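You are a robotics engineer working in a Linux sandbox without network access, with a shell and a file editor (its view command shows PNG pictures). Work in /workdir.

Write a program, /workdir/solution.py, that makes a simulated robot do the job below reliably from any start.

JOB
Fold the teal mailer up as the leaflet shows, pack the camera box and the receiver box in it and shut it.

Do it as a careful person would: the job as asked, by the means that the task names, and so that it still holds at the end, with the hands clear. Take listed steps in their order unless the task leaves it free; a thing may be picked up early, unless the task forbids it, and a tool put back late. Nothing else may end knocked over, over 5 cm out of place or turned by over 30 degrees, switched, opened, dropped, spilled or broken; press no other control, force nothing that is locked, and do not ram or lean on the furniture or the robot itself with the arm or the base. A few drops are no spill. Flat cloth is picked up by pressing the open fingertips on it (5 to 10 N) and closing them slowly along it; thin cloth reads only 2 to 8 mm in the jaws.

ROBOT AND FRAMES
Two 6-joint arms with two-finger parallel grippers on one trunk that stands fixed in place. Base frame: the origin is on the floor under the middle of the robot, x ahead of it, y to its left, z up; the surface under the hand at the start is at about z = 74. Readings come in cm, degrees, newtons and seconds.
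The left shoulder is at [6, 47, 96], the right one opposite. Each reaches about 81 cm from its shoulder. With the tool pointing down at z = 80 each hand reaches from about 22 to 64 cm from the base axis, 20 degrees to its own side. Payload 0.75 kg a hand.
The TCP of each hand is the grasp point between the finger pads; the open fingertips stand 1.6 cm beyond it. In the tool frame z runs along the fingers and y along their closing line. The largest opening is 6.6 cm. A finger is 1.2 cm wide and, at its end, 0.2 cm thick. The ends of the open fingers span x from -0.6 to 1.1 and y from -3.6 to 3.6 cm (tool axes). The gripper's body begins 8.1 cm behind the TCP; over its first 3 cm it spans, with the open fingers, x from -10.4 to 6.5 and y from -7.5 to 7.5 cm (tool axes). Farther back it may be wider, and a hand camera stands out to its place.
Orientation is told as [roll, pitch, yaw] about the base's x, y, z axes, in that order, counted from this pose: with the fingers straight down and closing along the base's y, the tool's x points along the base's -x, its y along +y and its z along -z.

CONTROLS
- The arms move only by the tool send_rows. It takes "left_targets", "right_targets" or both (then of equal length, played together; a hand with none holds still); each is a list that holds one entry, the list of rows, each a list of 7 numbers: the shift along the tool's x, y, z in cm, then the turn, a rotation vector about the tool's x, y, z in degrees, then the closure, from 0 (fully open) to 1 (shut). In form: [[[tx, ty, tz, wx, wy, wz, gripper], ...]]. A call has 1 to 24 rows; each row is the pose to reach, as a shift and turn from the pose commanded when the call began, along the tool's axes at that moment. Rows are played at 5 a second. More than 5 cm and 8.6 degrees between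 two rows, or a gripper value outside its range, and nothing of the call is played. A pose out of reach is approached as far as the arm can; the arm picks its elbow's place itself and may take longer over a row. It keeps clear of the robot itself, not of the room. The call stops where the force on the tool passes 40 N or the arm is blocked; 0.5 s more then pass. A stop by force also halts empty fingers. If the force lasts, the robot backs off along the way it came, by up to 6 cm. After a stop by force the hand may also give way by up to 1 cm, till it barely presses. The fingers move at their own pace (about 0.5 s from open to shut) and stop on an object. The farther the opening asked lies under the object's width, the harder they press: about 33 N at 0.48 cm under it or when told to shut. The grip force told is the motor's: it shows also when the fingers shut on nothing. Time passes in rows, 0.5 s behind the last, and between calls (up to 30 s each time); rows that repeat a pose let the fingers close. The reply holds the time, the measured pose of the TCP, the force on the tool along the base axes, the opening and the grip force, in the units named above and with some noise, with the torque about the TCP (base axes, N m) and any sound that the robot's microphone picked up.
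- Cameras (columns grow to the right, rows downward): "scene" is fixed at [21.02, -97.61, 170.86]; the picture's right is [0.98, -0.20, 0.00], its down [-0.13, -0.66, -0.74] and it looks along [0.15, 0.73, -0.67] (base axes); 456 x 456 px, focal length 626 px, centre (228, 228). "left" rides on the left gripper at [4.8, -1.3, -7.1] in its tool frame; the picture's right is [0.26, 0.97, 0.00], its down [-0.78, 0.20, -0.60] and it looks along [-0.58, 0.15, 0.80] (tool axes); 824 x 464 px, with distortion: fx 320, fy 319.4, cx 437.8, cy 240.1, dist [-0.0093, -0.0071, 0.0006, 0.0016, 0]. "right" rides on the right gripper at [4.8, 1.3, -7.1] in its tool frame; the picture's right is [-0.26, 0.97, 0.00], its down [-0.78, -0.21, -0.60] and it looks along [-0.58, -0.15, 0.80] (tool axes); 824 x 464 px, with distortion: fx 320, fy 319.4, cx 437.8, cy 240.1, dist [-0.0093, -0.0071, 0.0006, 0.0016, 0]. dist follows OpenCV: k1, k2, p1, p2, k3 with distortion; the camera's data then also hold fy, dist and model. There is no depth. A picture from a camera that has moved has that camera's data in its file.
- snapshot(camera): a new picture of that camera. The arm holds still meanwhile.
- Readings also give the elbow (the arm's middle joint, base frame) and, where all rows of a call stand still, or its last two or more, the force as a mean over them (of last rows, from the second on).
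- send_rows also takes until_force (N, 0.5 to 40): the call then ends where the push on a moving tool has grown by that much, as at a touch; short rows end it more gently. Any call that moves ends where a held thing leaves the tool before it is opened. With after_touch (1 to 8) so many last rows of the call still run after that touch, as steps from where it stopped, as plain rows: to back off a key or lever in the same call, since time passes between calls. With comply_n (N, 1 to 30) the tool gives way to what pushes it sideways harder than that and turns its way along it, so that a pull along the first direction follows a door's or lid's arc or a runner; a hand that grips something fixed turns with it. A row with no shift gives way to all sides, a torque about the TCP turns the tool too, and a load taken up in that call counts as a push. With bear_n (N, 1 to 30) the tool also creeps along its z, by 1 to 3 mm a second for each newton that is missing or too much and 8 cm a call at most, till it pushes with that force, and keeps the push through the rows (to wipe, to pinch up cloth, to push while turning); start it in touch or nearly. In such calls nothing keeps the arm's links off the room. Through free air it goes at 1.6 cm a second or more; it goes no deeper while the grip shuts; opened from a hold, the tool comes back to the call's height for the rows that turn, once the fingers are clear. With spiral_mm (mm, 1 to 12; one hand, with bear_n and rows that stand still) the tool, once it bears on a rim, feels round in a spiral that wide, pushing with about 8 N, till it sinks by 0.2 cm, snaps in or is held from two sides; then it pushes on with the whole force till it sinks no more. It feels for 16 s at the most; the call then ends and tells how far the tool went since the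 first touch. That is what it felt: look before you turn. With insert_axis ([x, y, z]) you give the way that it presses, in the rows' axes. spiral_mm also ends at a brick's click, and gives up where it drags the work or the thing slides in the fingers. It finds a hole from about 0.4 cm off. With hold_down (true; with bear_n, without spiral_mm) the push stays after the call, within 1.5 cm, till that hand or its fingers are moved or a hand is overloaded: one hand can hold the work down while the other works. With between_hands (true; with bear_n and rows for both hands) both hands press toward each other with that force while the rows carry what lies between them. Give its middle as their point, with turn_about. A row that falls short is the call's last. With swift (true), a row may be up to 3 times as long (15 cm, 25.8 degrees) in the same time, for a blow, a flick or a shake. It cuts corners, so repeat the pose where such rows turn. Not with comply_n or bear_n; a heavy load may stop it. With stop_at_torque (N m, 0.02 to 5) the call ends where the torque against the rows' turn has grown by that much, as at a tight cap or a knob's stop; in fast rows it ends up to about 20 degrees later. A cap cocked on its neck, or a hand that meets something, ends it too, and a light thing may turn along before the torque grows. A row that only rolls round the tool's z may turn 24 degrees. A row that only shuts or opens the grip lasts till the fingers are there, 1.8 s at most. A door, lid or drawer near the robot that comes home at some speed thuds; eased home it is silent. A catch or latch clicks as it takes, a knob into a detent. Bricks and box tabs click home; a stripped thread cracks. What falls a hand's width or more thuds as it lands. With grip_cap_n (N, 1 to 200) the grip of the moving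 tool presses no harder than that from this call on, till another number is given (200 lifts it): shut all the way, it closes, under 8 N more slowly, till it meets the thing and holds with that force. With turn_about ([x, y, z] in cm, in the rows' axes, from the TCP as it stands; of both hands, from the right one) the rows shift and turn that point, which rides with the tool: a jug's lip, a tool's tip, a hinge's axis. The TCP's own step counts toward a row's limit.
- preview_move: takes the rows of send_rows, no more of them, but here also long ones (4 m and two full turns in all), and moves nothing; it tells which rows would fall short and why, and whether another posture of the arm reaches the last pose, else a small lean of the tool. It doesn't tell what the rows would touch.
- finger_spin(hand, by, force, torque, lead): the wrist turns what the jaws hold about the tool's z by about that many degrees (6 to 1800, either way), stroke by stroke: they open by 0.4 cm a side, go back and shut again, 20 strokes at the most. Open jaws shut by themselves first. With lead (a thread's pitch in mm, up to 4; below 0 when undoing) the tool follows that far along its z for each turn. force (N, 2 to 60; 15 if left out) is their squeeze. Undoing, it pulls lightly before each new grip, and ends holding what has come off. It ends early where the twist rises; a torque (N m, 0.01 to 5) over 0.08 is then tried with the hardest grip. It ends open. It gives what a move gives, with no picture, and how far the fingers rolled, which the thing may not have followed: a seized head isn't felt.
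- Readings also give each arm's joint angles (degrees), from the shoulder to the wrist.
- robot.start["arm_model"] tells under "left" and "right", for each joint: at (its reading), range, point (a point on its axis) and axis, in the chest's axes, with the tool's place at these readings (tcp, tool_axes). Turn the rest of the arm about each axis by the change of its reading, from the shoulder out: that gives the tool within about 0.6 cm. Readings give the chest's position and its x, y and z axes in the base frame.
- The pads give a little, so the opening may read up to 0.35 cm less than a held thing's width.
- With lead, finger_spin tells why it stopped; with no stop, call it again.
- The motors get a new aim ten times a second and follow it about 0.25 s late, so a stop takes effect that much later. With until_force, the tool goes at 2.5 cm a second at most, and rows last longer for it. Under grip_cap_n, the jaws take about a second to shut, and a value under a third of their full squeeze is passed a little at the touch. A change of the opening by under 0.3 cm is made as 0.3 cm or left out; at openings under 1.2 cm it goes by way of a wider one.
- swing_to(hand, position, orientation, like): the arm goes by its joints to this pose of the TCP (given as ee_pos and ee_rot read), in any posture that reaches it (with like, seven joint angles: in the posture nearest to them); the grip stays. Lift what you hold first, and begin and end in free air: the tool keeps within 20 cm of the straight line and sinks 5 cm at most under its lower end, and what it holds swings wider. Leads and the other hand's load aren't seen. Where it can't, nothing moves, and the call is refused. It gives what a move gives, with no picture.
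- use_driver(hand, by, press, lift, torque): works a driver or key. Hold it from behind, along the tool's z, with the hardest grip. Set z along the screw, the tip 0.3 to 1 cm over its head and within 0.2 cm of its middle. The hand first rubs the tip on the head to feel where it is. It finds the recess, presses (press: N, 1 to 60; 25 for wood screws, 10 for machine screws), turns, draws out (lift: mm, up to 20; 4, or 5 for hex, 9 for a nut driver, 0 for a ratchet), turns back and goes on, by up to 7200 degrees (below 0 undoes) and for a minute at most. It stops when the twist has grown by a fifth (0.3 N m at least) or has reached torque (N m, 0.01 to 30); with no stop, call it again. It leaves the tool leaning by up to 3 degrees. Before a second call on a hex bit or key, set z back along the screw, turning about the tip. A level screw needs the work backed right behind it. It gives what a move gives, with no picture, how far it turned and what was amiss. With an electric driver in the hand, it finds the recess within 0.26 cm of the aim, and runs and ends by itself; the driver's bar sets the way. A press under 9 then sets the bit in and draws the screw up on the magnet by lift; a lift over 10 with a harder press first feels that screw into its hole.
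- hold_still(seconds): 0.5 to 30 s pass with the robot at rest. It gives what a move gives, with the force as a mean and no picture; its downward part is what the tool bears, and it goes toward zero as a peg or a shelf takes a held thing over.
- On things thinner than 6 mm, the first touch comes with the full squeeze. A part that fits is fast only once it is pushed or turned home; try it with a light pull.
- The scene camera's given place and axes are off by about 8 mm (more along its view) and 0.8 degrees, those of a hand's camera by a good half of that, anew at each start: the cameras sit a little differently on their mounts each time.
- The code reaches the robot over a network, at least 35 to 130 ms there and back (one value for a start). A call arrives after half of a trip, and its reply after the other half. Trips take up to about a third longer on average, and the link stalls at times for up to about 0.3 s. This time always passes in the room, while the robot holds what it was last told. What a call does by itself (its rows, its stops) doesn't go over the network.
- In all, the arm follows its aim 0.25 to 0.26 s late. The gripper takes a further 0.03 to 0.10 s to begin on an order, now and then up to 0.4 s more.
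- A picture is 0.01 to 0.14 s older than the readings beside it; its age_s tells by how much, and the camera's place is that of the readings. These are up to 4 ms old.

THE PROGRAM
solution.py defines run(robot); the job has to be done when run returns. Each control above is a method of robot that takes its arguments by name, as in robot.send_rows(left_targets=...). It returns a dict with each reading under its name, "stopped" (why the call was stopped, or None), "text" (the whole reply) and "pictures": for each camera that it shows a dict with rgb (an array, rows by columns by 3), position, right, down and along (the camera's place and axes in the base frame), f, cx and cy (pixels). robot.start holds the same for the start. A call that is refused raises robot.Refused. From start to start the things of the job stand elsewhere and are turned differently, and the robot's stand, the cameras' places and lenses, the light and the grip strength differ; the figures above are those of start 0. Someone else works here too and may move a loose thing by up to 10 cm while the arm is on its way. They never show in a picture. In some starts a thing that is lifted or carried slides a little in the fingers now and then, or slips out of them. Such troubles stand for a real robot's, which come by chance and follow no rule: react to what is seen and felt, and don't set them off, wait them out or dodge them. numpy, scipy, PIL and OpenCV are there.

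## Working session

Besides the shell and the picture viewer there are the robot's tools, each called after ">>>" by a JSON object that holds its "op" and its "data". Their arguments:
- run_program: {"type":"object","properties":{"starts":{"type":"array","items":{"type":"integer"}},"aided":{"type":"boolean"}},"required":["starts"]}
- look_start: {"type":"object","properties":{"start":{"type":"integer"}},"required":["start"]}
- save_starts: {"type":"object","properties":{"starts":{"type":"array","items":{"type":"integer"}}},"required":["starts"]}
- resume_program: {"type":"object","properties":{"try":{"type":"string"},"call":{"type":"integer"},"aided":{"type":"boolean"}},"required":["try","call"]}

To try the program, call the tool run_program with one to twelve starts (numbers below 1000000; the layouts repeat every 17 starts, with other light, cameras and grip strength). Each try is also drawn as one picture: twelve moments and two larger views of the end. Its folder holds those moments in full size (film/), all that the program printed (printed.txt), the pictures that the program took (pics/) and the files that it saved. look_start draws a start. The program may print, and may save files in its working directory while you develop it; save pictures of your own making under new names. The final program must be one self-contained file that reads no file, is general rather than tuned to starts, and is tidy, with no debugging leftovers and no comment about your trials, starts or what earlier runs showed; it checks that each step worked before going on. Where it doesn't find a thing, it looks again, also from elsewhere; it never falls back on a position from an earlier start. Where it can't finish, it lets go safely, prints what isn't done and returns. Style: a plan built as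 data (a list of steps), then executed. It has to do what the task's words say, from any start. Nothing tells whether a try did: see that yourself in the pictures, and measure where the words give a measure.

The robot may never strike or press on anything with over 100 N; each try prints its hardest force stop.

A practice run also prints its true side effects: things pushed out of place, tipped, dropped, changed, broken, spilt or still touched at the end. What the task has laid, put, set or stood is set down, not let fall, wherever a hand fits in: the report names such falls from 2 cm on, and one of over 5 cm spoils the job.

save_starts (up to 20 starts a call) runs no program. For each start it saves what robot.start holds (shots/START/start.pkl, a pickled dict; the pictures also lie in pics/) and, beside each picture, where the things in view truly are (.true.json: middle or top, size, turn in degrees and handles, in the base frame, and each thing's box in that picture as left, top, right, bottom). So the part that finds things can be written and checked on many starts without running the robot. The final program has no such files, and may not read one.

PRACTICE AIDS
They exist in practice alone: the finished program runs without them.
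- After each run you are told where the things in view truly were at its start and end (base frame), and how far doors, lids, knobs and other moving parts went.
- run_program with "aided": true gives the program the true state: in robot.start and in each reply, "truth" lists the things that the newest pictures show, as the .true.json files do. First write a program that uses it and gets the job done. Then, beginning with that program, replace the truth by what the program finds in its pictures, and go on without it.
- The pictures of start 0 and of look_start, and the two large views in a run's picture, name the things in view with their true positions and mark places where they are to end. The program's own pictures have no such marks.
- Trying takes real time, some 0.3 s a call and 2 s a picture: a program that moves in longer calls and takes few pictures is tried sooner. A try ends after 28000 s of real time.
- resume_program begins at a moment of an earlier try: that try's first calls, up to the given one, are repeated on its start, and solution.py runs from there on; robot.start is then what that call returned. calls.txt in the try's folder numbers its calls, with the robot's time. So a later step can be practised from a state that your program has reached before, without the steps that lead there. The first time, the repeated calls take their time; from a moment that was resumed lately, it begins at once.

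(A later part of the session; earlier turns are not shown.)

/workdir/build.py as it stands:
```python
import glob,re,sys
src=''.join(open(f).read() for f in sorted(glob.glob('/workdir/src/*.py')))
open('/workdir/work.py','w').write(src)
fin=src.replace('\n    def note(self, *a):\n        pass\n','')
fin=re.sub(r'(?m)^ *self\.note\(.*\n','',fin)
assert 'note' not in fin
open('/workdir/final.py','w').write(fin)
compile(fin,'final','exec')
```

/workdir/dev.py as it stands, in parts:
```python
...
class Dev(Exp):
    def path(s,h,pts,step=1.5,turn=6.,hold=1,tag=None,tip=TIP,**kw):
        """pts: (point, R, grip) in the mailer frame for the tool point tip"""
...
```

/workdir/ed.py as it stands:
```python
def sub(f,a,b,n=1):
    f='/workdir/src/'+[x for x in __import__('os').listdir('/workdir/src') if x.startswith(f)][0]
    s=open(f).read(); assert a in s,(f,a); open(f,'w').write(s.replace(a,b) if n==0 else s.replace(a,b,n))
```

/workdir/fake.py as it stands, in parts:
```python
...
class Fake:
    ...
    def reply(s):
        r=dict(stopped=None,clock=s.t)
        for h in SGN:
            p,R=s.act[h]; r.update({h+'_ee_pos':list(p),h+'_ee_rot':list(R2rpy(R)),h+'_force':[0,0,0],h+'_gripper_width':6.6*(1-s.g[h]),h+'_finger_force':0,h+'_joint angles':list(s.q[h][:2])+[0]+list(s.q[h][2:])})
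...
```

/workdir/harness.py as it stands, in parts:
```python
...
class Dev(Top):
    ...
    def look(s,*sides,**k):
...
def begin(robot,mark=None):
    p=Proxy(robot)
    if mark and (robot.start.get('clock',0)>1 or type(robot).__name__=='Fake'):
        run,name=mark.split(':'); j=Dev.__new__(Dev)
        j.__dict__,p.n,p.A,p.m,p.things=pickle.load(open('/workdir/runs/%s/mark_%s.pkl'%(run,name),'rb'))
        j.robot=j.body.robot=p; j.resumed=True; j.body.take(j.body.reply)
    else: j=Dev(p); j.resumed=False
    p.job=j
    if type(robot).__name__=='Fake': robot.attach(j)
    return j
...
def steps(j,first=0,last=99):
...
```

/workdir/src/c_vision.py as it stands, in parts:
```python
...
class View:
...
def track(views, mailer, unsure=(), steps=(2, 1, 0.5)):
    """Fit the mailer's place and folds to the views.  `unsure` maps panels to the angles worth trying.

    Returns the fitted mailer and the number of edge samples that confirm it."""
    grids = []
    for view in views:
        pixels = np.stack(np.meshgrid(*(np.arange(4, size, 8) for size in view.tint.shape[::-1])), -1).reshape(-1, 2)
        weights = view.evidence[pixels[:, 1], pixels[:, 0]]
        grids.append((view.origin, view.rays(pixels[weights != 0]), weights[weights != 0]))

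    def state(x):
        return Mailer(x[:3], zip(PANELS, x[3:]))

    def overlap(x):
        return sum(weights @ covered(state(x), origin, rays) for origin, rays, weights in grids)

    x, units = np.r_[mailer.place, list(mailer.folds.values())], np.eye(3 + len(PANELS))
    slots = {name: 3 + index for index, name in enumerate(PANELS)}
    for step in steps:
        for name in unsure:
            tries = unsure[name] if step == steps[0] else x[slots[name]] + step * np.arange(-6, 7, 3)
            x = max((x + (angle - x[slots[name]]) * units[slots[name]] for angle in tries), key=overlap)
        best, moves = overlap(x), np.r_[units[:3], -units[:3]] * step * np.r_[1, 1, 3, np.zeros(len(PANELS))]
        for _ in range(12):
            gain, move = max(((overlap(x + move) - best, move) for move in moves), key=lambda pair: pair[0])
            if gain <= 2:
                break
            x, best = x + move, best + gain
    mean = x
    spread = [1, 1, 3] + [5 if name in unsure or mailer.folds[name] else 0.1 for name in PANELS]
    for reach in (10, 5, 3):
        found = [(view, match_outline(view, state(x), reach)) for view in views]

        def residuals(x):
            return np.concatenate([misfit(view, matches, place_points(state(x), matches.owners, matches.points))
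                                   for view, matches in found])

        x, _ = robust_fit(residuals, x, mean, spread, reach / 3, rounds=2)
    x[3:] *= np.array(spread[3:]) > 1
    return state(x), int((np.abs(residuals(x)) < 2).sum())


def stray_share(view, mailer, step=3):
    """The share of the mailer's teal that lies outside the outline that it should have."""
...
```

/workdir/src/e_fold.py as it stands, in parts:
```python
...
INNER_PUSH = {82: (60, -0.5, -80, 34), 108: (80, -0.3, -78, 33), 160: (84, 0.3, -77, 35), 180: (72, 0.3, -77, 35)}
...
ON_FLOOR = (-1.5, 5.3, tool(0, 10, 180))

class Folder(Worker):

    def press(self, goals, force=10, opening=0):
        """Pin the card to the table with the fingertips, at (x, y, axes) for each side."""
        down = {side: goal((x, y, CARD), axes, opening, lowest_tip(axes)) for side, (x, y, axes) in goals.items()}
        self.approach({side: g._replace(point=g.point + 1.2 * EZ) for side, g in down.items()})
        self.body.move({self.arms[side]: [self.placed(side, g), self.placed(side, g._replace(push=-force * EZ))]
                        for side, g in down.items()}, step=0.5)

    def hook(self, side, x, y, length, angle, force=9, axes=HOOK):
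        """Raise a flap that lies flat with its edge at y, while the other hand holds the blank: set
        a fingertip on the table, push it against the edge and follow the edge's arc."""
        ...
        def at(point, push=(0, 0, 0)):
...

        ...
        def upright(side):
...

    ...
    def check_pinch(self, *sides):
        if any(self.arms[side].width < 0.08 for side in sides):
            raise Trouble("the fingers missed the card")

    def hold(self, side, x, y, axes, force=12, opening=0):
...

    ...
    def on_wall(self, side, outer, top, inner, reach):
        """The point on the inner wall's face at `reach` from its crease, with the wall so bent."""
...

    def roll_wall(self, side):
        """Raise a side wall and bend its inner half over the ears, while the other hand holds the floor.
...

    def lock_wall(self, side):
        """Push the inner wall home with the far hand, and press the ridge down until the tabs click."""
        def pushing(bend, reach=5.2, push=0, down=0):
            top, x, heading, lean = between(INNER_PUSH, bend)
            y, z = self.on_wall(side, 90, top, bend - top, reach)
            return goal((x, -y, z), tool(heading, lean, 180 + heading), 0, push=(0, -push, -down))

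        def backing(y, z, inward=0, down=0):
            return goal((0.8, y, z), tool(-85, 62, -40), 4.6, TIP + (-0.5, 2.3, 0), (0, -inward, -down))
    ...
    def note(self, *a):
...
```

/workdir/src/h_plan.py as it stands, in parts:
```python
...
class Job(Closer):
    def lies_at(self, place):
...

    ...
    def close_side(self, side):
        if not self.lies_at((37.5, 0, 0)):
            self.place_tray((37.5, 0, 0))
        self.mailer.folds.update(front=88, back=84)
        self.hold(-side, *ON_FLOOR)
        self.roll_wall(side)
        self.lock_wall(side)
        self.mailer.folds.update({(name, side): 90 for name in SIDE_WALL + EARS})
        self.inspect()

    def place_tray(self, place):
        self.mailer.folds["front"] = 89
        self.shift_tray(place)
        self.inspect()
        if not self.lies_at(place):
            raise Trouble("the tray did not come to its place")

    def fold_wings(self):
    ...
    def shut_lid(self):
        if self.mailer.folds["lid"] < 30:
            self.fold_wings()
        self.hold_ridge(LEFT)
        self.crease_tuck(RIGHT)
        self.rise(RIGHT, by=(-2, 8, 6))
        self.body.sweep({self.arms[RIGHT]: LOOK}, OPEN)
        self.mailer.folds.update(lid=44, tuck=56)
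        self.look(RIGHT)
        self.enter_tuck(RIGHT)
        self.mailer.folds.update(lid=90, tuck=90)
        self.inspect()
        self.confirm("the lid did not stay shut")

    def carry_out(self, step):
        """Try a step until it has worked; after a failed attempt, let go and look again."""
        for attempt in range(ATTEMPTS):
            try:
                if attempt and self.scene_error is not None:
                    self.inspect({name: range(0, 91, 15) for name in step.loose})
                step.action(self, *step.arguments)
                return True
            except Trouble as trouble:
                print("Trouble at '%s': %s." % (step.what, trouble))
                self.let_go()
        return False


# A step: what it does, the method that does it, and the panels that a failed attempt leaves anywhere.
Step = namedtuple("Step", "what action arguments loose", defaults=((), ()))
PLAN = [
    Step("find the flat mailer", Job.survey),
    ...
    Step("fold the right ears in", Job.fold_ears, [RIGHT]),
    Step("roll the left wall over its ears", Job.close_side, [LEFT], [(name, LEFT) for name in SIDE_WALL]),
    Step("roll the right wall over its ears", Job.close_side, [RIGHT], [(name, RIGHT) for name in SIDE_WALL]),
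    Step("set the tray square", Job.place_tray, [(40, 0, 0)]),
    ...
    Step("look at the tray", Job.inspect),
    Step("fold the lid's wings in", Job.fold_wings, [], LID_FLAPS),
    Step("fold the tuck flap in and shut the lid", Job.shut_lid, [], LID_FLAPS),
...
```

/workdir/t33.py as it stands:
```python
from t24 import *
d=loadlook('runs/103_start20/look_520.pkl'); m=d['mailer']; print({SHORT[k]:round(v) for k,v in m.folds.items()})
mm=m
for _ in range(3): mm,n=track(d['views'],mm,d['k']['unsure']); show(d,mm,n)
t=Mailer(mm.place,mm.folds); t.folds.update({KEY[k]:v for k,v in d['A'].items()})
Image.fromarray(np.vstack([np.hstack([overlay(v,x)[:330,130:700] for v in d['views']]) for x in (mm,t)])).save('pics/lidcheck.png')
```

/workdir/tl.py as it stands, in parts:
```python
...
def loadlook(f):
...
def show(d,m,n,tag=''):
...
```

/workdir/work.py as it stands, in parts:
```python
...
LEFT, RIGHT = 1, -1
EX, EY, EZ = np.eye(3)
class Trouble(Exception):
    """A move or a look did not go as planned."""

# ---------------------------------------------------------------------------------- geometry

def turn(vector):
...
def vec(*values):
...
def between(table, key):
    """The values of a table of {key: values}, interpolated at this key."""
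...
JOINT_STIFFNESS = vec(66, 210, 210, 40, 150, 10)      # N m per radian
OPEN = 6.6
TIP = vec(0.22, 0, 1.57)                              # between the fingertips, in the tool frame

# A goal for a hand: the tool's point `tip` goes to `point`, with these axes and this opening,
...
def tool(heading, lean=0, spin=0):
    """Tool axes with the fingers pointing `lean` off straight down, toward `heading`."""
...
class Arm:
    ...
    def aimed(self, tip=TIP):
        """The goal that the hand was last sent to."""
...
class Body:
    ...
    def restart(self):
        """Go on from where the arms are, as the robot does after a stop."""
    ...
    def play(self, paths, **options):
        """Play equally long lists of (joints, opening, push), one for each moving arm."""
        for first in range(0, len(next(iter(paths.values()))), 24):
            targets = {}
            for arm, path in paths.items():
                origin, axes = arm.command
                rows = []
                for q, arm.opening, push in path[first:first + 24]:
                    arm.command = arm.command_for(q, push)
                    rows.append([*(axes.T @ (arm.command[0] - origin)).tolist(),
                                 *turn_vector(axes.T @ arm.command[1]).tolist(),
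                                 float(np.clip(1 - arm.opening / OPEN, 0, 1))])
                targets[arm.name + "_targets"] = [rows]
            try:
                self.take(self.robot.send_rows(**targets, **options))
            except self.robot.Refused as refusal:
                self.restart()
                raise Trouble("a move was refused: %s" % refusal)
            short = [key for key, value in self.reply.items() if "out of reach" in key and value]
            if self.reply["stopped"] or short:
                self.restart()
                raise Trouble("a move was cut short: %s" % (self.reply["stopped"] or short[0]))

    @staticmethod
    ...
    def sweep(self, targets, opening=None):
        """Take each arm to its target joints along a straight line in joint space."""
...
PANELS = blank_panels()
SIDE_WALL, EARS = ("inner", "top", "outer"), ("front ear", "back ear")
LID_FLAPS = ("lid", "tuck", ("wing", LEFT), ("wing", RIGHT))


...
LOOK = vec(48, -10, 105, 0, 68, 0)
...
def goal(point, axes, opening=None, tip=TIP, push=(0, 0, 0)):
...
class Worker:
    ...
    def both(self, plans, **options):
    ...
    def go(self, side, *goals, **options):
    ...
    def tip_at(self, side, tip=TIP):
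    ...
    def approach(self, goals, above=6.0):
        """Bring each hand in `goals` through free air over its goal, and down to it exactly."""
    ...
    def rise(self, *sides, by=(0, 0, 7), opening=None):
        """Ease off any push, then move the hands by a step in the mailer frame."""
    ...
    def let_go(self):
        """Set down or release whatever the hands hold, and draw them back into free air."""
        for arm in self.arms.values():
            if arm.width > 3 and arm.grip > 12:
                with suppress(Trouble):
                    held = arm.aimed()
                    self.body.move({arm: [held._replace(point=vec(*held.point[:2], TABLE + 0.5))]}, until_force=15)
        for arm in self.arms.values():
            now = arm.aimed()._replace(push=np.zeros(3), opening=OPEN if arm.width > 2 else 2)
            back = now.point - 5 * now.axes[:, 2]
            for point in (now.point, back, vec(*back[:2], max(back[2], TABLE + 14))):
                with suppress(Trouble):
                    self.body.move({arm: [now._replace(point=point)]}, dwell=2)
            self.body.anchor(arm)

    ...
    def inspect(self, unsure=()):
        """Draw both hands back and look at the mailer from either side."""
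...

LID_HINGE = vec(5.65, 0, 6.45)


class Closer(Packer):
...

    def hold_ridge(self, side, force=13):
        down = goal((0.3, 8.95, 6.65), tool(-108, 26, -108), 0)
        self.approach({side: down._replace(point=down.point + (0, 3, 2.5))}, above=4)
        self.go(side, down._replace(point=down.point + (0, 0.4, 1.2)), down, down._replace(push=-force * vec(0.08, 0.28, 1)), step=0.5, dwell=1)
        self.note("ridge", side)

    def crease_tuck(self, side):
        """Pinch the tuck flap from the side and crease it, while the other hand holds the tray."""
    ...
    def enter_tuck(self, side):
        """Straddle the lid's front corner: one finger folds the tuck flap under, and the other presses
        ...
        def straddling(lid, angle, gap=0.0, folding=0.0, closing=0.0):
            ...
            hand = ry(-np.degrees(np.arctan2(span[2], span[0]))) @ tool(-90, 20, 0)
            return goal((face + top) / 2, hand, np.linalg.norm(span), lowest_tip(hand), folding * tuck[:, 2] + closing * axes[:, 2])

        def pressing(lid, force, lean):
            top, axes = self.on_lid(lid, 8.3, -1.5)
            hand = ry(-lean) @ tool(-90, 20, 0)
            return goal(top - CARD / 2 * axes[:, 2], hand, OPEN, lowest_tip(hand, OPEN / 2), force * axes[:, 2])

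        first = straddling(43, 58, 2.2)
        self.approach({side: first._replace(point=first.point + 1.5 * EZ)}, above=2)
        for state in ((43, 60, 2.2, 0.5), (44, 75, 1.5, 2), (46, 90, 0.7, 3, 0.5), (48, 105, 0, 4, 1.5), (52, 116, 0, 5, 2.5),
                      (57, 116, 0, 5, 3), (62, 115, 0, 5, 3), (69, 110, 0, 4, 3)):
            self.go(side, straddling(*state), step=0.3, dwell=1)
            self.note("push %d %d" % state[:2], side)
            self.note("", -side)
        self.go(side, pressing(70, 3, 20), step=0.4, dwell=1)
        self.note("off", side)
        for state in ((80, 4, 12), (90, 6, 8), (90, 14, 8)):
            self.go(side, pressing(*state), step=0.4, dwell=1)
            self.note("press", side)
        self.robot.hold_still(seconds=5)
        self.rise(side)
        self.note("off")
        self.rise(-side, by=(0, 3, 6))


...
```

View /workdir/pics/lidcheck.png

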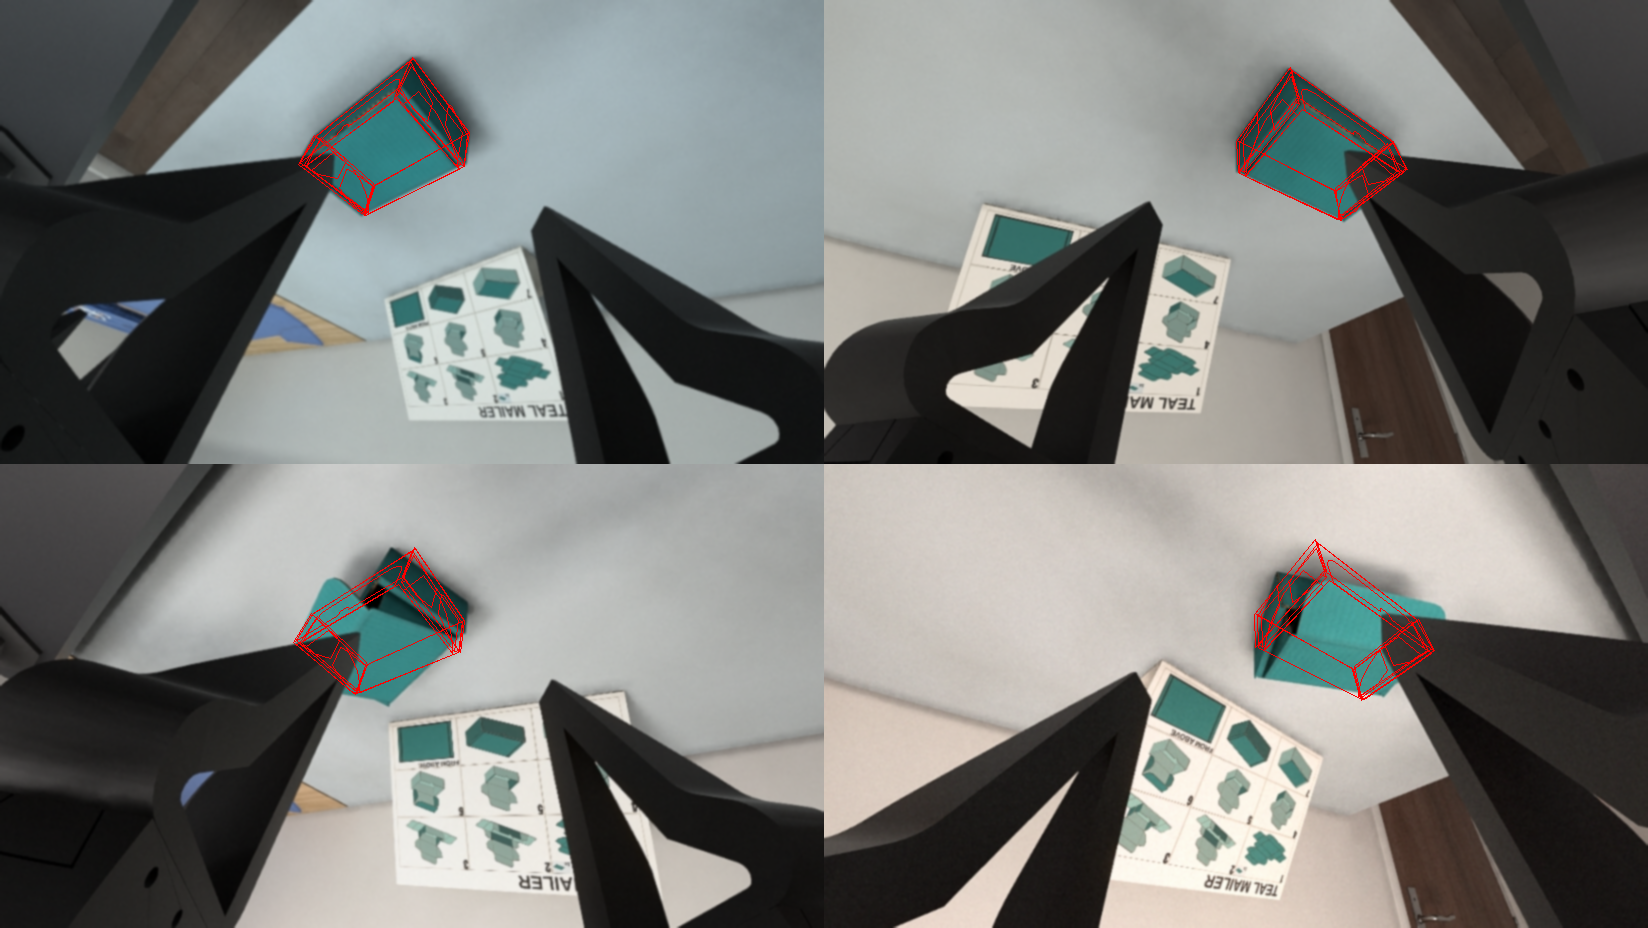

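```bash
cd /workdir && sed -i 's/for k,v in m.folds.items()})/for k,v in m.folds.items() if v})/; s/\[:330,130:700\]/[:260,230:640]/' t33.py && python3 t33.py
```

```text
{'F': 89, 'B': 89, 'Lid': 52, 'T': 116, 'LFe': 99, 'LBe': 86, 'Lw': 89, 'Lo': 95, 'Lt': 89, 'Li': 90, 'RFe': 97, 'RBe': 85, 'Rw': 87, 'Ro': 92, 'Rt': 88, 'Ri': 90}
 d [ 0.4 -0.2 -0.4] n 427 F=88/90 B=90/90 Lid=44/43 T=-3/61 LFe=100/90 LBe=87/90 Lw=5/88 Lo=94/90 Lt=88/93 Li=90/86 RFe=99/90 RBe=86/90 Rw=25/88 Ro=93/90 Rt=88/93 Ri=90/87
 d [ 0.4 -0.2 -0.5] n 462 F=88/90 B=90/90 Lid=43/43 T=-3/61 LFe=101/90 LBe=86/90 Lw=32/88 Lo=94/90 Lt=88/93 Li=90/86 RFe=101/90 RBe=86/90 Rw=29/88 Ro=92/90 Rt=87/93 Ri=90/87
 d [ 0.4 -0.2 -0.5] n 469 F=88/90 B=90/90 Lid=43/43 T=-9/61 LFe=102/90 LBe=86/90 Lw=32/88 Lo=94/90 Lt=88/93 Li=90/86 RFe=102/90 RBe=86/90 Rw=29/88 Ro=93/90 Rt=86/93 Ri=90/87
```

View /workdir/pics/lidcheck.png

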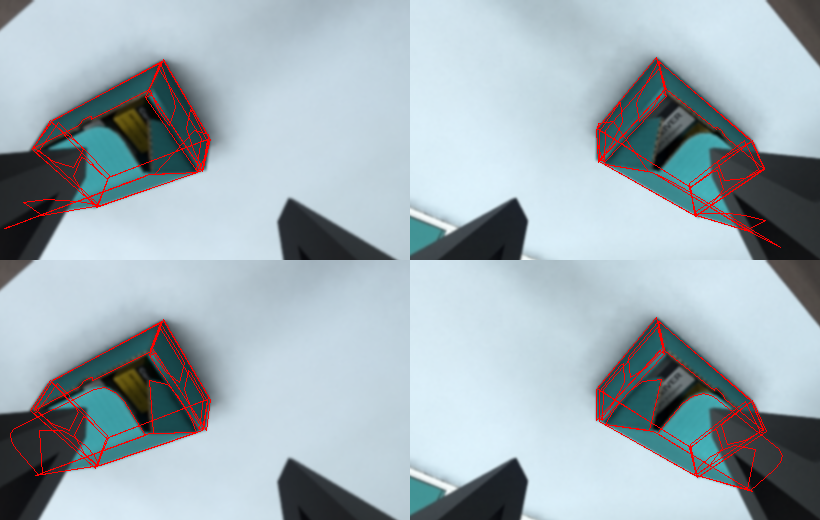

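```bash
cd /workdir && python3 - <<'E'
from ed import sub
# --- stop handling
sub('a','''# ---------------------------------------------------------------------------------- geometry
''','''class LostHold(Trouble):
    """The robot stopped because what was between the fingers left them."""


# ---------------------------------------------------------------------------------- geometry
''')
sub('a','''            short = [key for key, value in self.reply.items() if "out of reach" in key and value]
            if self.reply["stopped"] or short:
                self.restart()
                raise Trouble("a move was cut short: %s" % (self.reply["stopped"] or short[0]))
''','''            short = (key for key, value in self.reply.items() if "out of reach" in key and value)
            reason = self.reply["stopped"] or next(short, None)
            if reason:
                self.restart()
                raise (LostHold if "left the tool" in reason else Trouble)("a move was cut short: %s" % reason)
''')
# --- tracker
sub('c','''    slots = {name: 3 + index for index, name in enumerate(PANELS)}
    for step in steps:
        for name in unsure:
            tries = unsure[name] if step == steps[0] else x[slots[name]] + step * np.arange(-6, 7, 3)
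            x = max((x + (angle - x[slots[name]]) * units[slots[name]] for angle in tries), key=overlap)
''','''    for step in steps:
        for name in unsure:
            slot = 3 + list(PANELS).index(name)
            changes = np.r_[0, np.subtract(unsure[name], x[slot]) if step == steps[0] else step * vec(-6, -3, 3, 6)]
            x = x + units[slot] * max(changes, key=lambda d: overlap(x + d * units[slot]) - 0.25 * abs(d))
''')
sub('c','''    spread = [1, 1, 3] + [5 if name in unsure or mailer.folds[name] else 0.1 for name in PANELS]
''','''    free = np.array([True] * 3 + [name in unsure or mailer.folds[name] not in (0, 90) for name in PANELS])
    spread = np.where(free, [1, 1, 3] + [5] * len(PANELS), 0.1)
''')
sub('c','''    x[3:] *= np.array(spread[3:]) > 1
''','''    x = np.where(free, x, mean)
''')
sub('c','''`unsure` maps panels to the angles worth trying.

''','''`unsure` maps panels to the angles worth trying;
    of the others, those that lie flat or are fixed square stay so.

''')
# --- let go
sub('d','''            now = arm.aimed()._replace(push=np.zeros(3), opening=OPEN if arm.width > 2 else 2)
''','''            opening = OPEN if arm.width > 2 else 2 if arm.width > THINNEST else 0
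            now = goal(arm.at(), arm.aimed().axes, opening)
''')
sub('a','''OPEN = 6.6
''','''OPEN = 6.6
THINNEST = 0.08                                       # the least opening that reads with card in the jaws
''')
sub('e','width < 0.08 for','width < THINNEST for')
# --- lock
s=open('src/e_fold.py').read()
i=s.index('    def lock_wall(self, side):'); j=s.index('    def note(self')
s=s[:i]+'''    def at_inner_wall(self, side, bend, reach=5.2, push=(0, 0, 0)):
        """A goal for the far hand: its shut fingers on the inner wall when that is bent so far."""
        top, x, heading, lean = between(INNER_PUSH, bend)
        y, z = self.on_wall(side, 90, top, bend - top, reach)
        return goal((x, -y, z), tool(heading, lean, 180 + heading), 0, push=push)

    def reach_over(self, side):
        """Take the far hand off the floor and lay it on the inner wall."""
        self.rise(-side, by=(0, 0.5, 10))
        over = self.at_inner_wall(side, 82, 3.2)
        self.go(-side, over._replace(point=over.point + 1.5 * EZ), over, self.at_inner_wall(side, 97, 3.5),
                step=1, dwell=1)
        self.note("over", -side)

    def back_up(self, side):
        """Bring the near hand behind the outer wall, and press that upright."""
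        self.approach({side: behind_wall(15.5, 3.8)}, above=3)
        self.go(side, behind_wall(12.5, 4.4), behind_wall(9.5, 5.3), step=0.7, dwell=1)
        self.note("back", side)

    def shove_home(self, side):
        """Push the inner wall's tabs over the floor to their slots.  Each push starts from where the
        finger is, so that the arm's give does not turn the force aside."""
        def shove(force):
            x, y, z = self.tip_at(-side)
            pushing = self.at_inner_wall(side, 170, push=force * vec(0, -1, 0.35))
            self.both({-side: [pushing._replace(point=vec((x + 0.3) / 2, y, np.clip(z, 1.8, 2.2)))],
                       side: [behind_wall(9.5, 5.2, force, 0.35 * force)]}, step=0.4, dwell=1)
            self.note("home", -side)
            return self.tip_at(side, BACKING_PAD)[1] + self.tip_at(-side)[1]

        for force in (6, 9, 11, 13, 14, 15, 16):
            if shove(force) < 1.6:
                for _ in range(2):
                    shove(11)
                return True
        return False

    def press_ridge(self, side):
        """Press the wall's top down with the near hand's upper finger until the tabs click."""
        x, y, z = self.tip_at(-side)
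        for height, force in ((4.8, 4), (4.4, 10), (4.2, 15), (4.1, 20), (4.1, 24)):
            holding = self.at_inner_wall(side, 180, push=(0, -6, -1))._replace(point=vec(0.3, y, height - 2.6))
            self.both({-side: [holding], side: [behind_wall(9.5, height, 6, force)]}, step=0.4, dwell=2)
            self.note("press", side)
            if force >= 20 and self.is_locked(side):
                break

    def is_locked(self, side):
        return self.body.clicks >= self.clicks_before.setdefault(side, self.body.clicks) + 2

    def lock_wall(self, side):
        """Push the inner wall home with the far hand against the near one, and lock its tabs."""
        self.go(-side, self.at_inner_wall(side, 102, 4.4),
                *[self.at_inner_wall(side, bend) for bend in range(110, 161, 10)], step=0.7, dwell=1)
        self.note("push", -side)
        for _ in range(2):
            if not self.is_locked(side) and self.shove_home(side):
                self.press_ridge(side)
        self.both({-side: [self.at_inner_wall(side, 175, 5.4)], side: [behind_wall(9.5, 4.2, 0, 14)]})
        self.go(-side, self.at_inner_wall(side, 150), step=0.6, dwell=1)
        self.note("free", -side)
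        self.go(side, behind_wall(9.5, 5.2), behind_wall(11, 6))
        self.note("off")
        self.rise(-side, by=(-1, 3, 9))
        self.rise(side, by=(0, 5, 5))
        self.note("clear")

'''+s[j:]
s=s.replace('''

class Folder(Worker):
''','''BACKING_PAD = TIP + (-0.5, 2.3, 0)


def behind_wall(y, z, inward=0, down=0):
    """A goal with one finger behind a side wall and the other above its top."""
    return goal((0.8, y, z), tool(-85, 62, -40), 4.6, BACKING_PAD, (0, -inward, -down))


class Folder(Worker):

    def __init__(self, robot):
        super().__init__(robot)
        self.clicks_before = {}
''')
open('src/e_fold.py','w').write(s)
sub('h','''        if not self.lies_at((37.5, 0, 0)):
            self.place_tray((37.5, 0, 0))
        self.mailer.folds.update(front=88, back=84)
        self.hold(-side, *ON_FLOOR)
        self.roll_wall(side)
        self.lock_wall(side)
        self.mailer.folds.update({(name, side): 90 for name in SIDE_WALL + EARS})
        self.inspect()
''','''        flat = self.mailer.folds["outer", side] < 20
        if not self.is_locked(side):
            if not self.lies_at((37.5, 0, 0)):
                self.place_tray((37.5, 0, 0))
            self.hold(-side, *ON_FLOOR)
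            if flat:
                self.roll_wall(side)
                self.reach_over(side)
                self.rise(side, by=(0, 9, 3))
                self.back_up(side)
            else:
                self.back_up(side)
                self.go(side, behind_wall(9.5, 4.6, down=4), step=0.4, dwell=1)
                self.reach_over(side)
                self.go(side, behind_wall(9.5, 5.3))
            self.lock_wall(side)
        if not self.is_locked(side):
            raise Trouble("the side wall's tabs did not click")
        self.mailer.folds.update({(name, side): 90 for name in SIDE_WALL + EARS}, front=90, back=90)
        self.inspect()
''')
sub('h','''        self.mailer.folds["front"] = 89
''','')
sub('h','''        if self.mailer.folds["lid"] < 30:
            self.fold_wings()
        self.hold_ridge(LEFT)
        self.crease_tuck(RIGHT)
        self.rise(RIGHT, by=(-2, 8, 6))
        self.body.sweep({self.arms[RIGHT]: LOOK}, OPEN)
        self.mailer.folds.update(lid=44, tuck=56)
        self.look(RIGHT)
        self.enter_tuck(RIGHT)
''','''        if self.mailer.folds["lid"] < 30:
            self.fold_wings()
        if self.mailer.folds["lid"] < 82:
            self.hold_ridge(LEFT)
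            self.crease_tuck(RIGHT)
            self.rise(RIGHT, by=(-2, 8, 6))
            self.body.sweep({self.arms[RIGHT]: LOOK}, OPEN)
            self.mailer.folds.update(lid=44, tuck=56)
            self.look(RIGHT)
            self.enter_tuck(RIGHT)
''')
sub('h','''                    self.inspect({name: range(0, 91, 15) for name in step.loose})
''','''                    self.mailer.folds.update({name: min(self.mailer.folds[name], most)
                                              for name, most in step.loose.items()})
                    self.inspect({name: range(0, 91, 15) for name in step.loose})
''')
sub('h','''# A step: what it does, the method that does it, and the panels that a failed attempt leaves anywhere.
Step = namedtuple("Step", "what action arguments loose", defaults=((), ()))
''','''# A step: what it does, the method that does it, and the panels that a failed attempt leaves loose,
# each with the angle that it most likely springs back to.
Step = namedtuple("Step", "what action arguments loose", defaults=((), {}))
LOOSE_WALL = {side: {("outer", side): 50, ("top", side): 45, ("inner", side): 45} for side in (LEFT, RIGHT)}
LOOSE_LID = {"lid": 43, "tuck": 60, ("wing", LEFT): 88, ("wing", RIGHT): 88}
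''')
sub('h','[(name, LEFT) for name in SIDE_WALL]','LOOSE_WALL[LEFT]')
sub('h','[(name, RIGHT) for name in SIDE_WALL]','LOOSE_WALL[RIGHT]')
s=open('src/h_plan.py').read().replace('LID_FLAPS','LOOSE_LID'); open('src/h_plan.py','w').write(s)
sub('b','''LID_FLAPS = ("lid", "tuck", ("wing", LEFT), ("wing", RIGHT))
''','')
# --- tuck
sub('g','''    def hold_ridge(self, side, force=13):
        down = goal((0.3, 8.95, 6.65), tool(-108, 26, -108), 0)
        self.approach({side: down._replace(point=down.point + (0, 3, 2.5))}, above=4)
        self.go(side, down._replace(point=down.point + (0, 0.4, 1.2)), down, down._replace(push=-force * vec(0.08, 0.28, 1)), step=0.5, dwell=1)
''','''    def hold_ridge(self, side):
        """Hold the tray down by the top of a side wall."""
        def near(y, z):
            return goal(ON_RIDGE.point + (0, y, z), ON_RIDGE.axes, 0)

        self.approach({side: near(3, 2.5)}, above=4)
        self.go(side, near(0.4, 1.2), near(0, 0), ON_RIDGE, step=0.5, dwell=1)
''')
sub('g','''LID_HINGE = vec(5.65, 0, 6.45)
''','''LID_HINGE = vec(5.65, 0, 6.45)
ON_RIDGE = goal((0.3, 8.95, 6.65), tool(-108, 26, -108), 0, push=(-1, -3.6, -13))
''')
sub('g','''        first = straddling(43, 58, 2.2)
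''','''        def lead(target, step):
            """The robot takes the two fingers' touch for a hold, and stops where one of them comes off."""
            for _ in range(3):
                with suppress(LostHold):
                    return self.both({side: [target], -side: [ON_RIDGE]}, step=step, dwell=1)
            raise Trouble("the lid keeps slipping off the fingers")

        first = straddling(43, 58, 2.2)
''')
sub('g','self.go(side, straddling(*state), step=0.3, dwell=1)','lead(straddling(*state), 0.3)')
sub('g','''        self.go(side, pressing(70, 3, 20), step=0.4, dwell=1)
        self.note("off", side)
        for state in ((80, 4, 12), (90, 6, 8), (90, 14, 8)):
            self.go(side, pressing(*state), step=0.4, dwell=1)
''','''        for state in ((70, 3, 20), (80, 4, 12), (90, 6, 8), (90, 14, 8)):
            lead(pressing(*state), 0.4)
''')
s=open('harness.py').read()
s=s.replace("j.robot=j.body.robot=p; j.resumed=True;","j.__dict__.setdefault('gains',dict(left=1,right=1,scene=1)); j.__dict__.setdefault('clicks_before',{}); j.robot=j.body.robot=p; j.resumed=True;")
open('harness.py','w').write(s)
E
python3 build.py; cat > t34.py <<'E'
from t24 import *
import glob,re
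LL=LOOSE_LID
for f in ('103_start20/look_520','103_start26/look_542','103_start20/look_543','090_start6/look_461'):
    d=loadlook('runs/%s.pkl'%f); m=d['mailer']
    m.folds.update({(n,s):90 for n in SIDE_WALL+EARS for s in (1,-1)},front=90,back=90); m.folds.update(LL)
    for _ in range(3): m,n=track(d['views'],m,{k:range(0,91,15) for k in LL})
    m.folds={k:(0 if v==90 else v) for k,v in m.folds.items()}; show(d,m,n,f)
for f in ('103_start19/look_331','103_start19/look_342','103_start19/look_403','103_start27/look_402'):
    d=loadlook('runs/%s.pkl'%f); m=d['mailer']; LL=LOOSE_WALL[1 if '19' in f else -1]; m.folds.update(LL)
    for _ in range(3): m,n=track(d['views'],m,{k:range(0,91,15) for k in LL})
    show(d,m,n,f)
for s in (17,18,21,23,25,29):
    F=sorted(glob.glob('runs/103_start%d/look_*'%s),key=lambda x:int(re.findall(r'(\d+).pkl',x)[0]))
    for f in (F[-3],F[-1]):
        d=loadlook(f); m=d['mailer']; m.folds.update({(n,s):90 for n in SIDE_WALL+EARS for s in (1,-1)},front=90,back=90)
        m,n=track(d['views'],m); st=[stray_share(v,m) for v in d['views']]; m.folds={k:(0 if v==90 else v) for k,v in m.folds.items()}; show(d,m,n,'%d %s'%(s,np.round(st,3)))
E
python3 t34.py
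```

```text
103_start20/look_520 d [ 0.4 -0.2 -0.5] n 410 Lid=44/43 T=60/61 Lw=94/88 Rw=92/88
103_start26/look_542 d [ 0.2  0.1 -0.6] n 429 Lid=42/42 T=57/67 Lw=89/88 Rw=92/88
103_start20/look_543 d [ 0.4 -0.2  0.3] n 407 Lid=41/40 T=60/61 Lw=93/87 Rw=88/88
090_start6/look_461 d [-0.5 -0.1 -0.3] n 374 Lid=72/69 T=45/47 Lw=89/89 Rw=93/89
103_start19/look_331 d [ 0.  -0.3 -0.9] n 432 F=86/86 B=84/83 LFe=84/90 LBe=84/90 Lo=89/90 Lt=55/70 Li=49/107 RFe=81/85 RBe=89/85
103_start19/look_342 d [ 0.1 -0.3 -0.7] n 425 F=78/85 B=83/82 LFe=79/83 LBe=81/84 Lo=52/52 Lt=53/50 Li=61/63 RFe=89/85 RBe=87/85
103_start19/look_403 d [ 0.  -0.3 -0.9] n 357 F=76/76 B=73/72 LFe=83/75 LBe=83/80 Lo=44/44 Lt=42/39 Li=42/45 RFe=86/85 RBe=87/85
103_start27/look_402 d [ 0.5 -0.3 -0.1] n 400 F=88/91 B=88/88 LFe=95/90 LBe=89/90 Lo=90/90 Lt=90/93 Li=90/86 RFe=83/74 RBe=96/80 Ro=1/0 Rt=0/6 Ri=6/-1
17 [0. 0.] d [-0.2 -0.   0. ] n 398 Lid=41/40
17 [0. 0.] d [-0.2 -0.   0.1] n 368 Lw=87/89 Rw=84/89
18 [0. 0.] d [ 0.1 -0.2 -0.3] n 396 Lid=41/39
18 [0. 0.] d [ 0.2 -0.1 -0. ] n 371 Lw=86/89 Rw=86/89
21 [0. 0.] d [0.1 0.4 0.6] n 420 Lid=40/39
21 [0. 0.] d [0.1 0.3 0.1] n 371 Lw=93/89 Rw=91/89
23 [0. 0.] d [-0.5 -0.1  0.1] n 428 Lid=40/39
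23 [0. 0.] d [-0.5 -0.  -0.2] n 375 Lw=87/89 Rw=84/89
25 [0. 0.] d [-0.1 -0.1 -0.4] n 436 Lid=38/38
25 [0. 0.] d [-0.  -0.2 -0.7] n 403 Lw=86/89 Rw=86/89
29 [0. 0.] d [-0.8  0.2 -0.2] n 422 Lid=40/38
29 [0. 0.] d [-0.9  0.2  0.6] n 371 Lw=92/89 Rw=87/89
```

```bash
cd /workdir && cat > solution.py <<'E'
import sys; sys.path.insert(0,'/workdir')
from harness import *
@guarded
def run(robot):
    t=robot.start.get('clock',0)
    if t>900: j=begin(robot,'103_start20:s17'); steps(j,18,18)
    elif t>650: j=begin(robot,'103_start31:s11'); steps(j,12,12)
    else: j=begin(robot,'103_start19:s10'); steps(j,11,12)
E
sed -n 1,60p sim.py | cut -c1-200; python3 sim.py 2>&1 | tail -30
```

```text
"""offline check: python3 sim.py [x y a]  (runs solution.py with ideal arms; prints tight spots)"""
import sys,os,inspect
from harness import *
def seg(a,b): a,b=vec(*a),vec(*b); return list(np.linspace(a,b,2+int(np.linalg.norm(b-a)/.8)))
def handpts(w):
    P=[];N=[]
    def add(n,p): P.extend(p); N.extend([n]*len(p))
    for sy in (-1,1):
        for x0,x1 in ((-.28,-2.2),(.72,2.6)):
            for y0,y1 in ((w/2,w/2),(w/2+.2,w/2+3)):
                l=seg((x0,sy*y0,1.57),(x1,sy*y1,-6)); add('tip',l[:5]); add('finger',l[5:])
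    for x in (-2,2):
        for z in (-6.7,-8.5): add('rail',seg((x,-7.5,z),(x,7.5,z)))
    for y in (-2.3,2.3):
        for z in (-9.5,-14): add('mount',seg((-3,y,z),(-10.4,y,z)))
        add('cam',seg((6.5,y,-7.2),(6.5,y,-10.5))+seg((3,y,-7.2),(6.5,y,-7.2)))
    for a in range(0,360,45): add('wrist',seg((4*cos(a),4*sin(a),-9),(4*cos(a),4*sin(a),-23)))
    return np.array(P),np.array(N)
def paneldist(m,P):
    F=m.frames(); o={}
    for n,pa in PANELS.items():
        L=(P-F[n][1])@F[n][0]; V=np.array(pa.outline); E=np.roll(V,-1,0)-V; D=L[:,None,:2]-V
        t=np.clip((D*E).sum(2)/(E*E).sum(1),0,1); d=np.linalg.norm(D-t[...,None]*E,axis=2).min(1)
        c=((V[:,1]>L[:,1:2])!=((V+E)[:,1]>L[:,1:2]))&(D[...,0]<E[:,0]*D[...,1]/np.where(E[:,1]==0,1e-9,E[:,1]))
        o[n]=np.hypot(np.where(c.sum(1)%2,0,d),L[:,2]-.15)-.15
    return o
class Fake:
    fake=1
    class Refused(Exception): pass
    def __init__(s,place): s.start=pickle.load(open('/workdir/shots/6/start.pkl','rb')); s.place=place; s.calls=s.rows=0; s.W={}
    def hold_still(s,**k): return {}
    snapshot=hold_still
    def attach(s,j):
        s.j=j; b=j.body; s.start.pop('truth',0); j.robot.m=None
        if j.mailer is None or len(sys.argv)>3: j.mailer=Mailer(s.place)
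        def survey():
            j.rest()
            for side,a in j.arms.items():
                for q in SURVEY: b.sweep({a:q},OPEN)
                j.rest(side)
        j.survey=survey; PLAN[0]=PLAN[0]._replace(action=lambda j:survey()); work.area_in_tray=lambda *a:20; b.anchor=lambda a:None; b.settle=lambda *a,**k:None; b.play=s.play
        j.hand_view=j.scene_view=j.truth=j.note=j.mark=j.photo=lambda *a,**k:None; j.fake=True
        def look(*sides,unsure=()):
            for n in unsure: j.mailer.folds[n]=float(np.clip(j.mailer.folds[n],min(unsure[n]),max(unsure[n])) if n in('front','back','lid','tuck') else np.median(unsure[n]))
            return 999
        j.look=look
        BX=[float(x) for x in os.environ.get('BX','33,28,40').split(',')]; seen={}
        def see_box(box,centre,radius,*a):
            return vec(*centre[:2],0) if radius<10 else vec(1,box.side,box.side)*(PARKING if j.mailer.folds['back'] else BX)
        j.see_box=see_box; j.confirm=j.check_hold=j.check_pinch=lambda *a:None
        SN={}; g0=work.goal; both=j.both; s.shown=None; s.morph=None
        def goal(*a,**k):
            g=g0(*a,**k); SN[id(g.point)]=(g,dict(j.mailer.folds)); return g
        work.goal=goal; import solution; solution.goal=goal
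        def both2(plans,**k):
            n=max(map(len,plans.values())); end=dict(j.mailer.folds)
            for i in range(n):
                G={sd:[gs[min(i,len(gs)-1)]] for sd,gs in plans.items()}; g=next(iter(G.values()))[0]
                s.morph=(s.shown or end,SN.get(id(g.point),(0,end))[1]); both(G,**k); s.calls-=i>0
            s.morph=None; j.mailer.folds.update(end)
roll_wall:1013 close_side:1418 carry_out:1467 {l SWtip-Li: 2.1, r SWtip-Ri: 2.0}
roll_wall:1026 close_side:1418 carry_out:1467 {hands tip/rail: 2.0, hands rail/tip: 2.0}
rise:722 reach_over:1037 close_side:1419 {r rail-Li: 0.5, l rail-Ri: 0.5}
reach_over:1039 close_side:1419 carry_out:1467 {hands rail/rail: 2.1, l cam-T: 0.7, l cam-Lid: 0.5}
lock_wall:1082 close_side:1427 carry_out:1467 {r cam-Lid: 0.9, hands finger/rail: 2.1, l cam-Lid: 0.0, l cam-T: 0.9, hands rail/finger: 2.1}
lock_wall:1088 close_side:1427 carry_out:1467 {r cam-Lid: 0.9, hands finger/rail: 1.0, hands tip/finger: 0.9, l cam-Lid: 0.0, hands rail/finger: 1.0, hands finger/tip: 0.9}
lock_wall:1089 close_side:1427 carry_out:1467 {r cam-Lid: 0.9, hands finger/rail: 2.1, l cam-Lid: 0.0, hands rail/finger: 2.1}
rise:722 lock_wall:1093 close_side:1427 {r cam-Lid: 1.1, l cam-Lid: 0.1, l cam-T: 1.0}
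inspect:770 close_side:1431 carry_out:1467 {r SWcam-Lid: 1.7, r SWcam-T: 1.0, l SWcam-Lid: 1.8, l SWcam-T: 1.2}
press:838 hold:908 close_side:1416 {l SWcam-T: 1.4, l SWcam-Lid: 1.8, l SWcam-Lw: 2.0}
calls 74 rows 752
```

>>> {"op": "resume_program", "data": {"try": "103_start31", "call": 317, "aided": true}}

```text
start 31: the program ran to its end; ended at 978 s after 164 calls; force stops 2, the hardest at 40 N; side effects: none; picture: runs/107_start31/film.png
truly, at the start (base frame, cm): teal mailer middle [31.6, 2.2, 74.1], turned -128.0 degrees; camera box middle [36.0, 37.3, 75.0], turned 158.0 degrees; teal mailer inside top [31.9, 1.9, 74.3], turned -128.0 degrees; receiver box middle [36.6, -32.0, 74.9], turned -101.0 degrees; teal mailer left front ear middle [31.9, 16.6, 74.1], turned to -0.0 degrees (shut 90.0, open 0.0); teal mailer right back ear middle [31.4, -12.2, 74.1], turned to 0.0 degrees (shut 90.0, open 0.0); teal mailer left wall top middle [41.5, 14.8, 74.1], turned to 0.0 degrees (shut 90.0, open 0.0); teal mailer left inner wall middle [43.6, 17.5, 74.1], turned to 0.0 degrees (shut 90.0, open 0.0); teal mailer left outer wall middle [39.3, 12.0, 74.1], turned to -0.0 degrees (shut 90.0, open 0.0); teal mailer right lid wing middle [38.9, -16.9, 74.1], turned to 0.0 degrees (shut 90.0, open 0.0); teal mailer back wall middle [38.6, -3.2, 74.1], turned to -0.0 degrees (shut 90.0, open 0.0); teal mailer right outer wall middle [23.9, -7.7, 74.1], turned to -0.0 degrees (shut 90.0, open 0.0); teal mailer right wall top middle [21.8, -10.4, 74.1], turned to 0.0 degrees (shut 90.0, open 0.0); teal mailer lid middle [45.4, -8.6, 74.1], turned to -0.0 degrees (shut 90.0, open 0.0); teal mailer right inner wall middle [19.7, -13.1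, 74.1], turned to 0.0 degrees (shut 90.0, open 0.0); teal mailer left back ear middle [45.5, 5.9, 74.1], turned to 0.0 degrees (shut 90.0, open 0.0)
truly, at the end (base frame, cm): teal mailer middle [39.8, 0.4, 74.1], turned -87.0 degrees; camera box middle [36.4, 43.0, 75.0], turned -178.0 degrees; teal mailer inside top [40.2, 0.4, 74.3], turned -87.0 degrees; teal mailer tuck flap middle [45.8, 0.7, 94.2], turned to -0.0 degrees (shut 90.0, open 0.0); teal mailer lid middle [45.6, 0.7, 85.9], turned to -0.0 degrees (shut 90.0, open 0.0); teal mailer right inner wall middle [40.3, -10.3, 81.3], turned to 67.7 degrees (shut 90.0, open 0.0); teal mailer right wall top middle [40.5, -13.0, 79.4], turned to 30.8 degrees (shut 90.0, open 0.0); teal mailer right lid wing middle [46.2, -9.8, 86.0], turned to 0.1 degrees (shut 90.0, open 0.0); teal mailer front wall middle [34.2, 0.1, 77.3], turned to 89.7 degrees (shut 90.0, open 0.0); teal mailer right outer wall middle [40.4, -10.9, 76.6], turned to 50.7 degrees (shut 90.0, open 0.0); teal mailer right front ear middle [37.1, -8.9, 77.2], turned to 86.4 degrees (shut 90.0, open 0.0); teal mailer right back ear middle [43.5, -8.6, 77.2], turned to 86.0 degrees (shut 90.0, open 0.0); teal mailer back wall middle [45.5, 0.7, 77.3], turned to 89.1 degrees (shut 90.0, open 0.0); teal mailer left wall top middle [39.4, 9.4, 80.5], turned to 90.1 degrees (shut 90.0, open 0.0); teal mailer left lid wing middle [45.1, 11.2, 86.0], turned to 0.0 degrees (shut 90.0, open 0.0); teal mailer left inner wall middle [39.4, 9.0, 77.4], turned to 89.2 degrees (shut 90.0, open 0.0)
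truly, parts that move: teal mailer left front ear turns from 90 (shut) to 0 (open) degrees: -0 at the start, -45.6 to 143.3 on the way, 89.5 at the end; teal mailer right back ear turns from 90 (shut) to 0 (open) degrees: 0 at the start, -10.4 to 145.3 on the way, 86 at the end; teal mailer left wall top turns from 90 (shut) to 0 (open) degrees: 0 at the start, -1.1 to 91.6 on the way, 90.1 at the end; teal mailer left inner wall turns from 90 (shut) to 0 (open) degrees: 0 at the start, 0 to 110.5 on the way, 89.2 at the end; teal mailer left outer wall turns from 90 (shut) to 0 (open) degrees: -0 at the start, -0.4 to 90.4 on the way, 89.6 at the end; teal mailer right lid wing turns from 90 (shut) to 0 (open) degrees: 0 at the start, 0 to 0.1 on the way, 0.1 at the end; teal mailer back wall turns from 90 (shut) to 0 (open) degrees: -0 at the start, -0.1 to 141.2 on the way, 89.1 at the end; teal mailer right outer wall turns from 90 (shut) to 0 (open) degrees: -0 at the start, -7.4 to 90.4 on the way, 50.7 at the end
```

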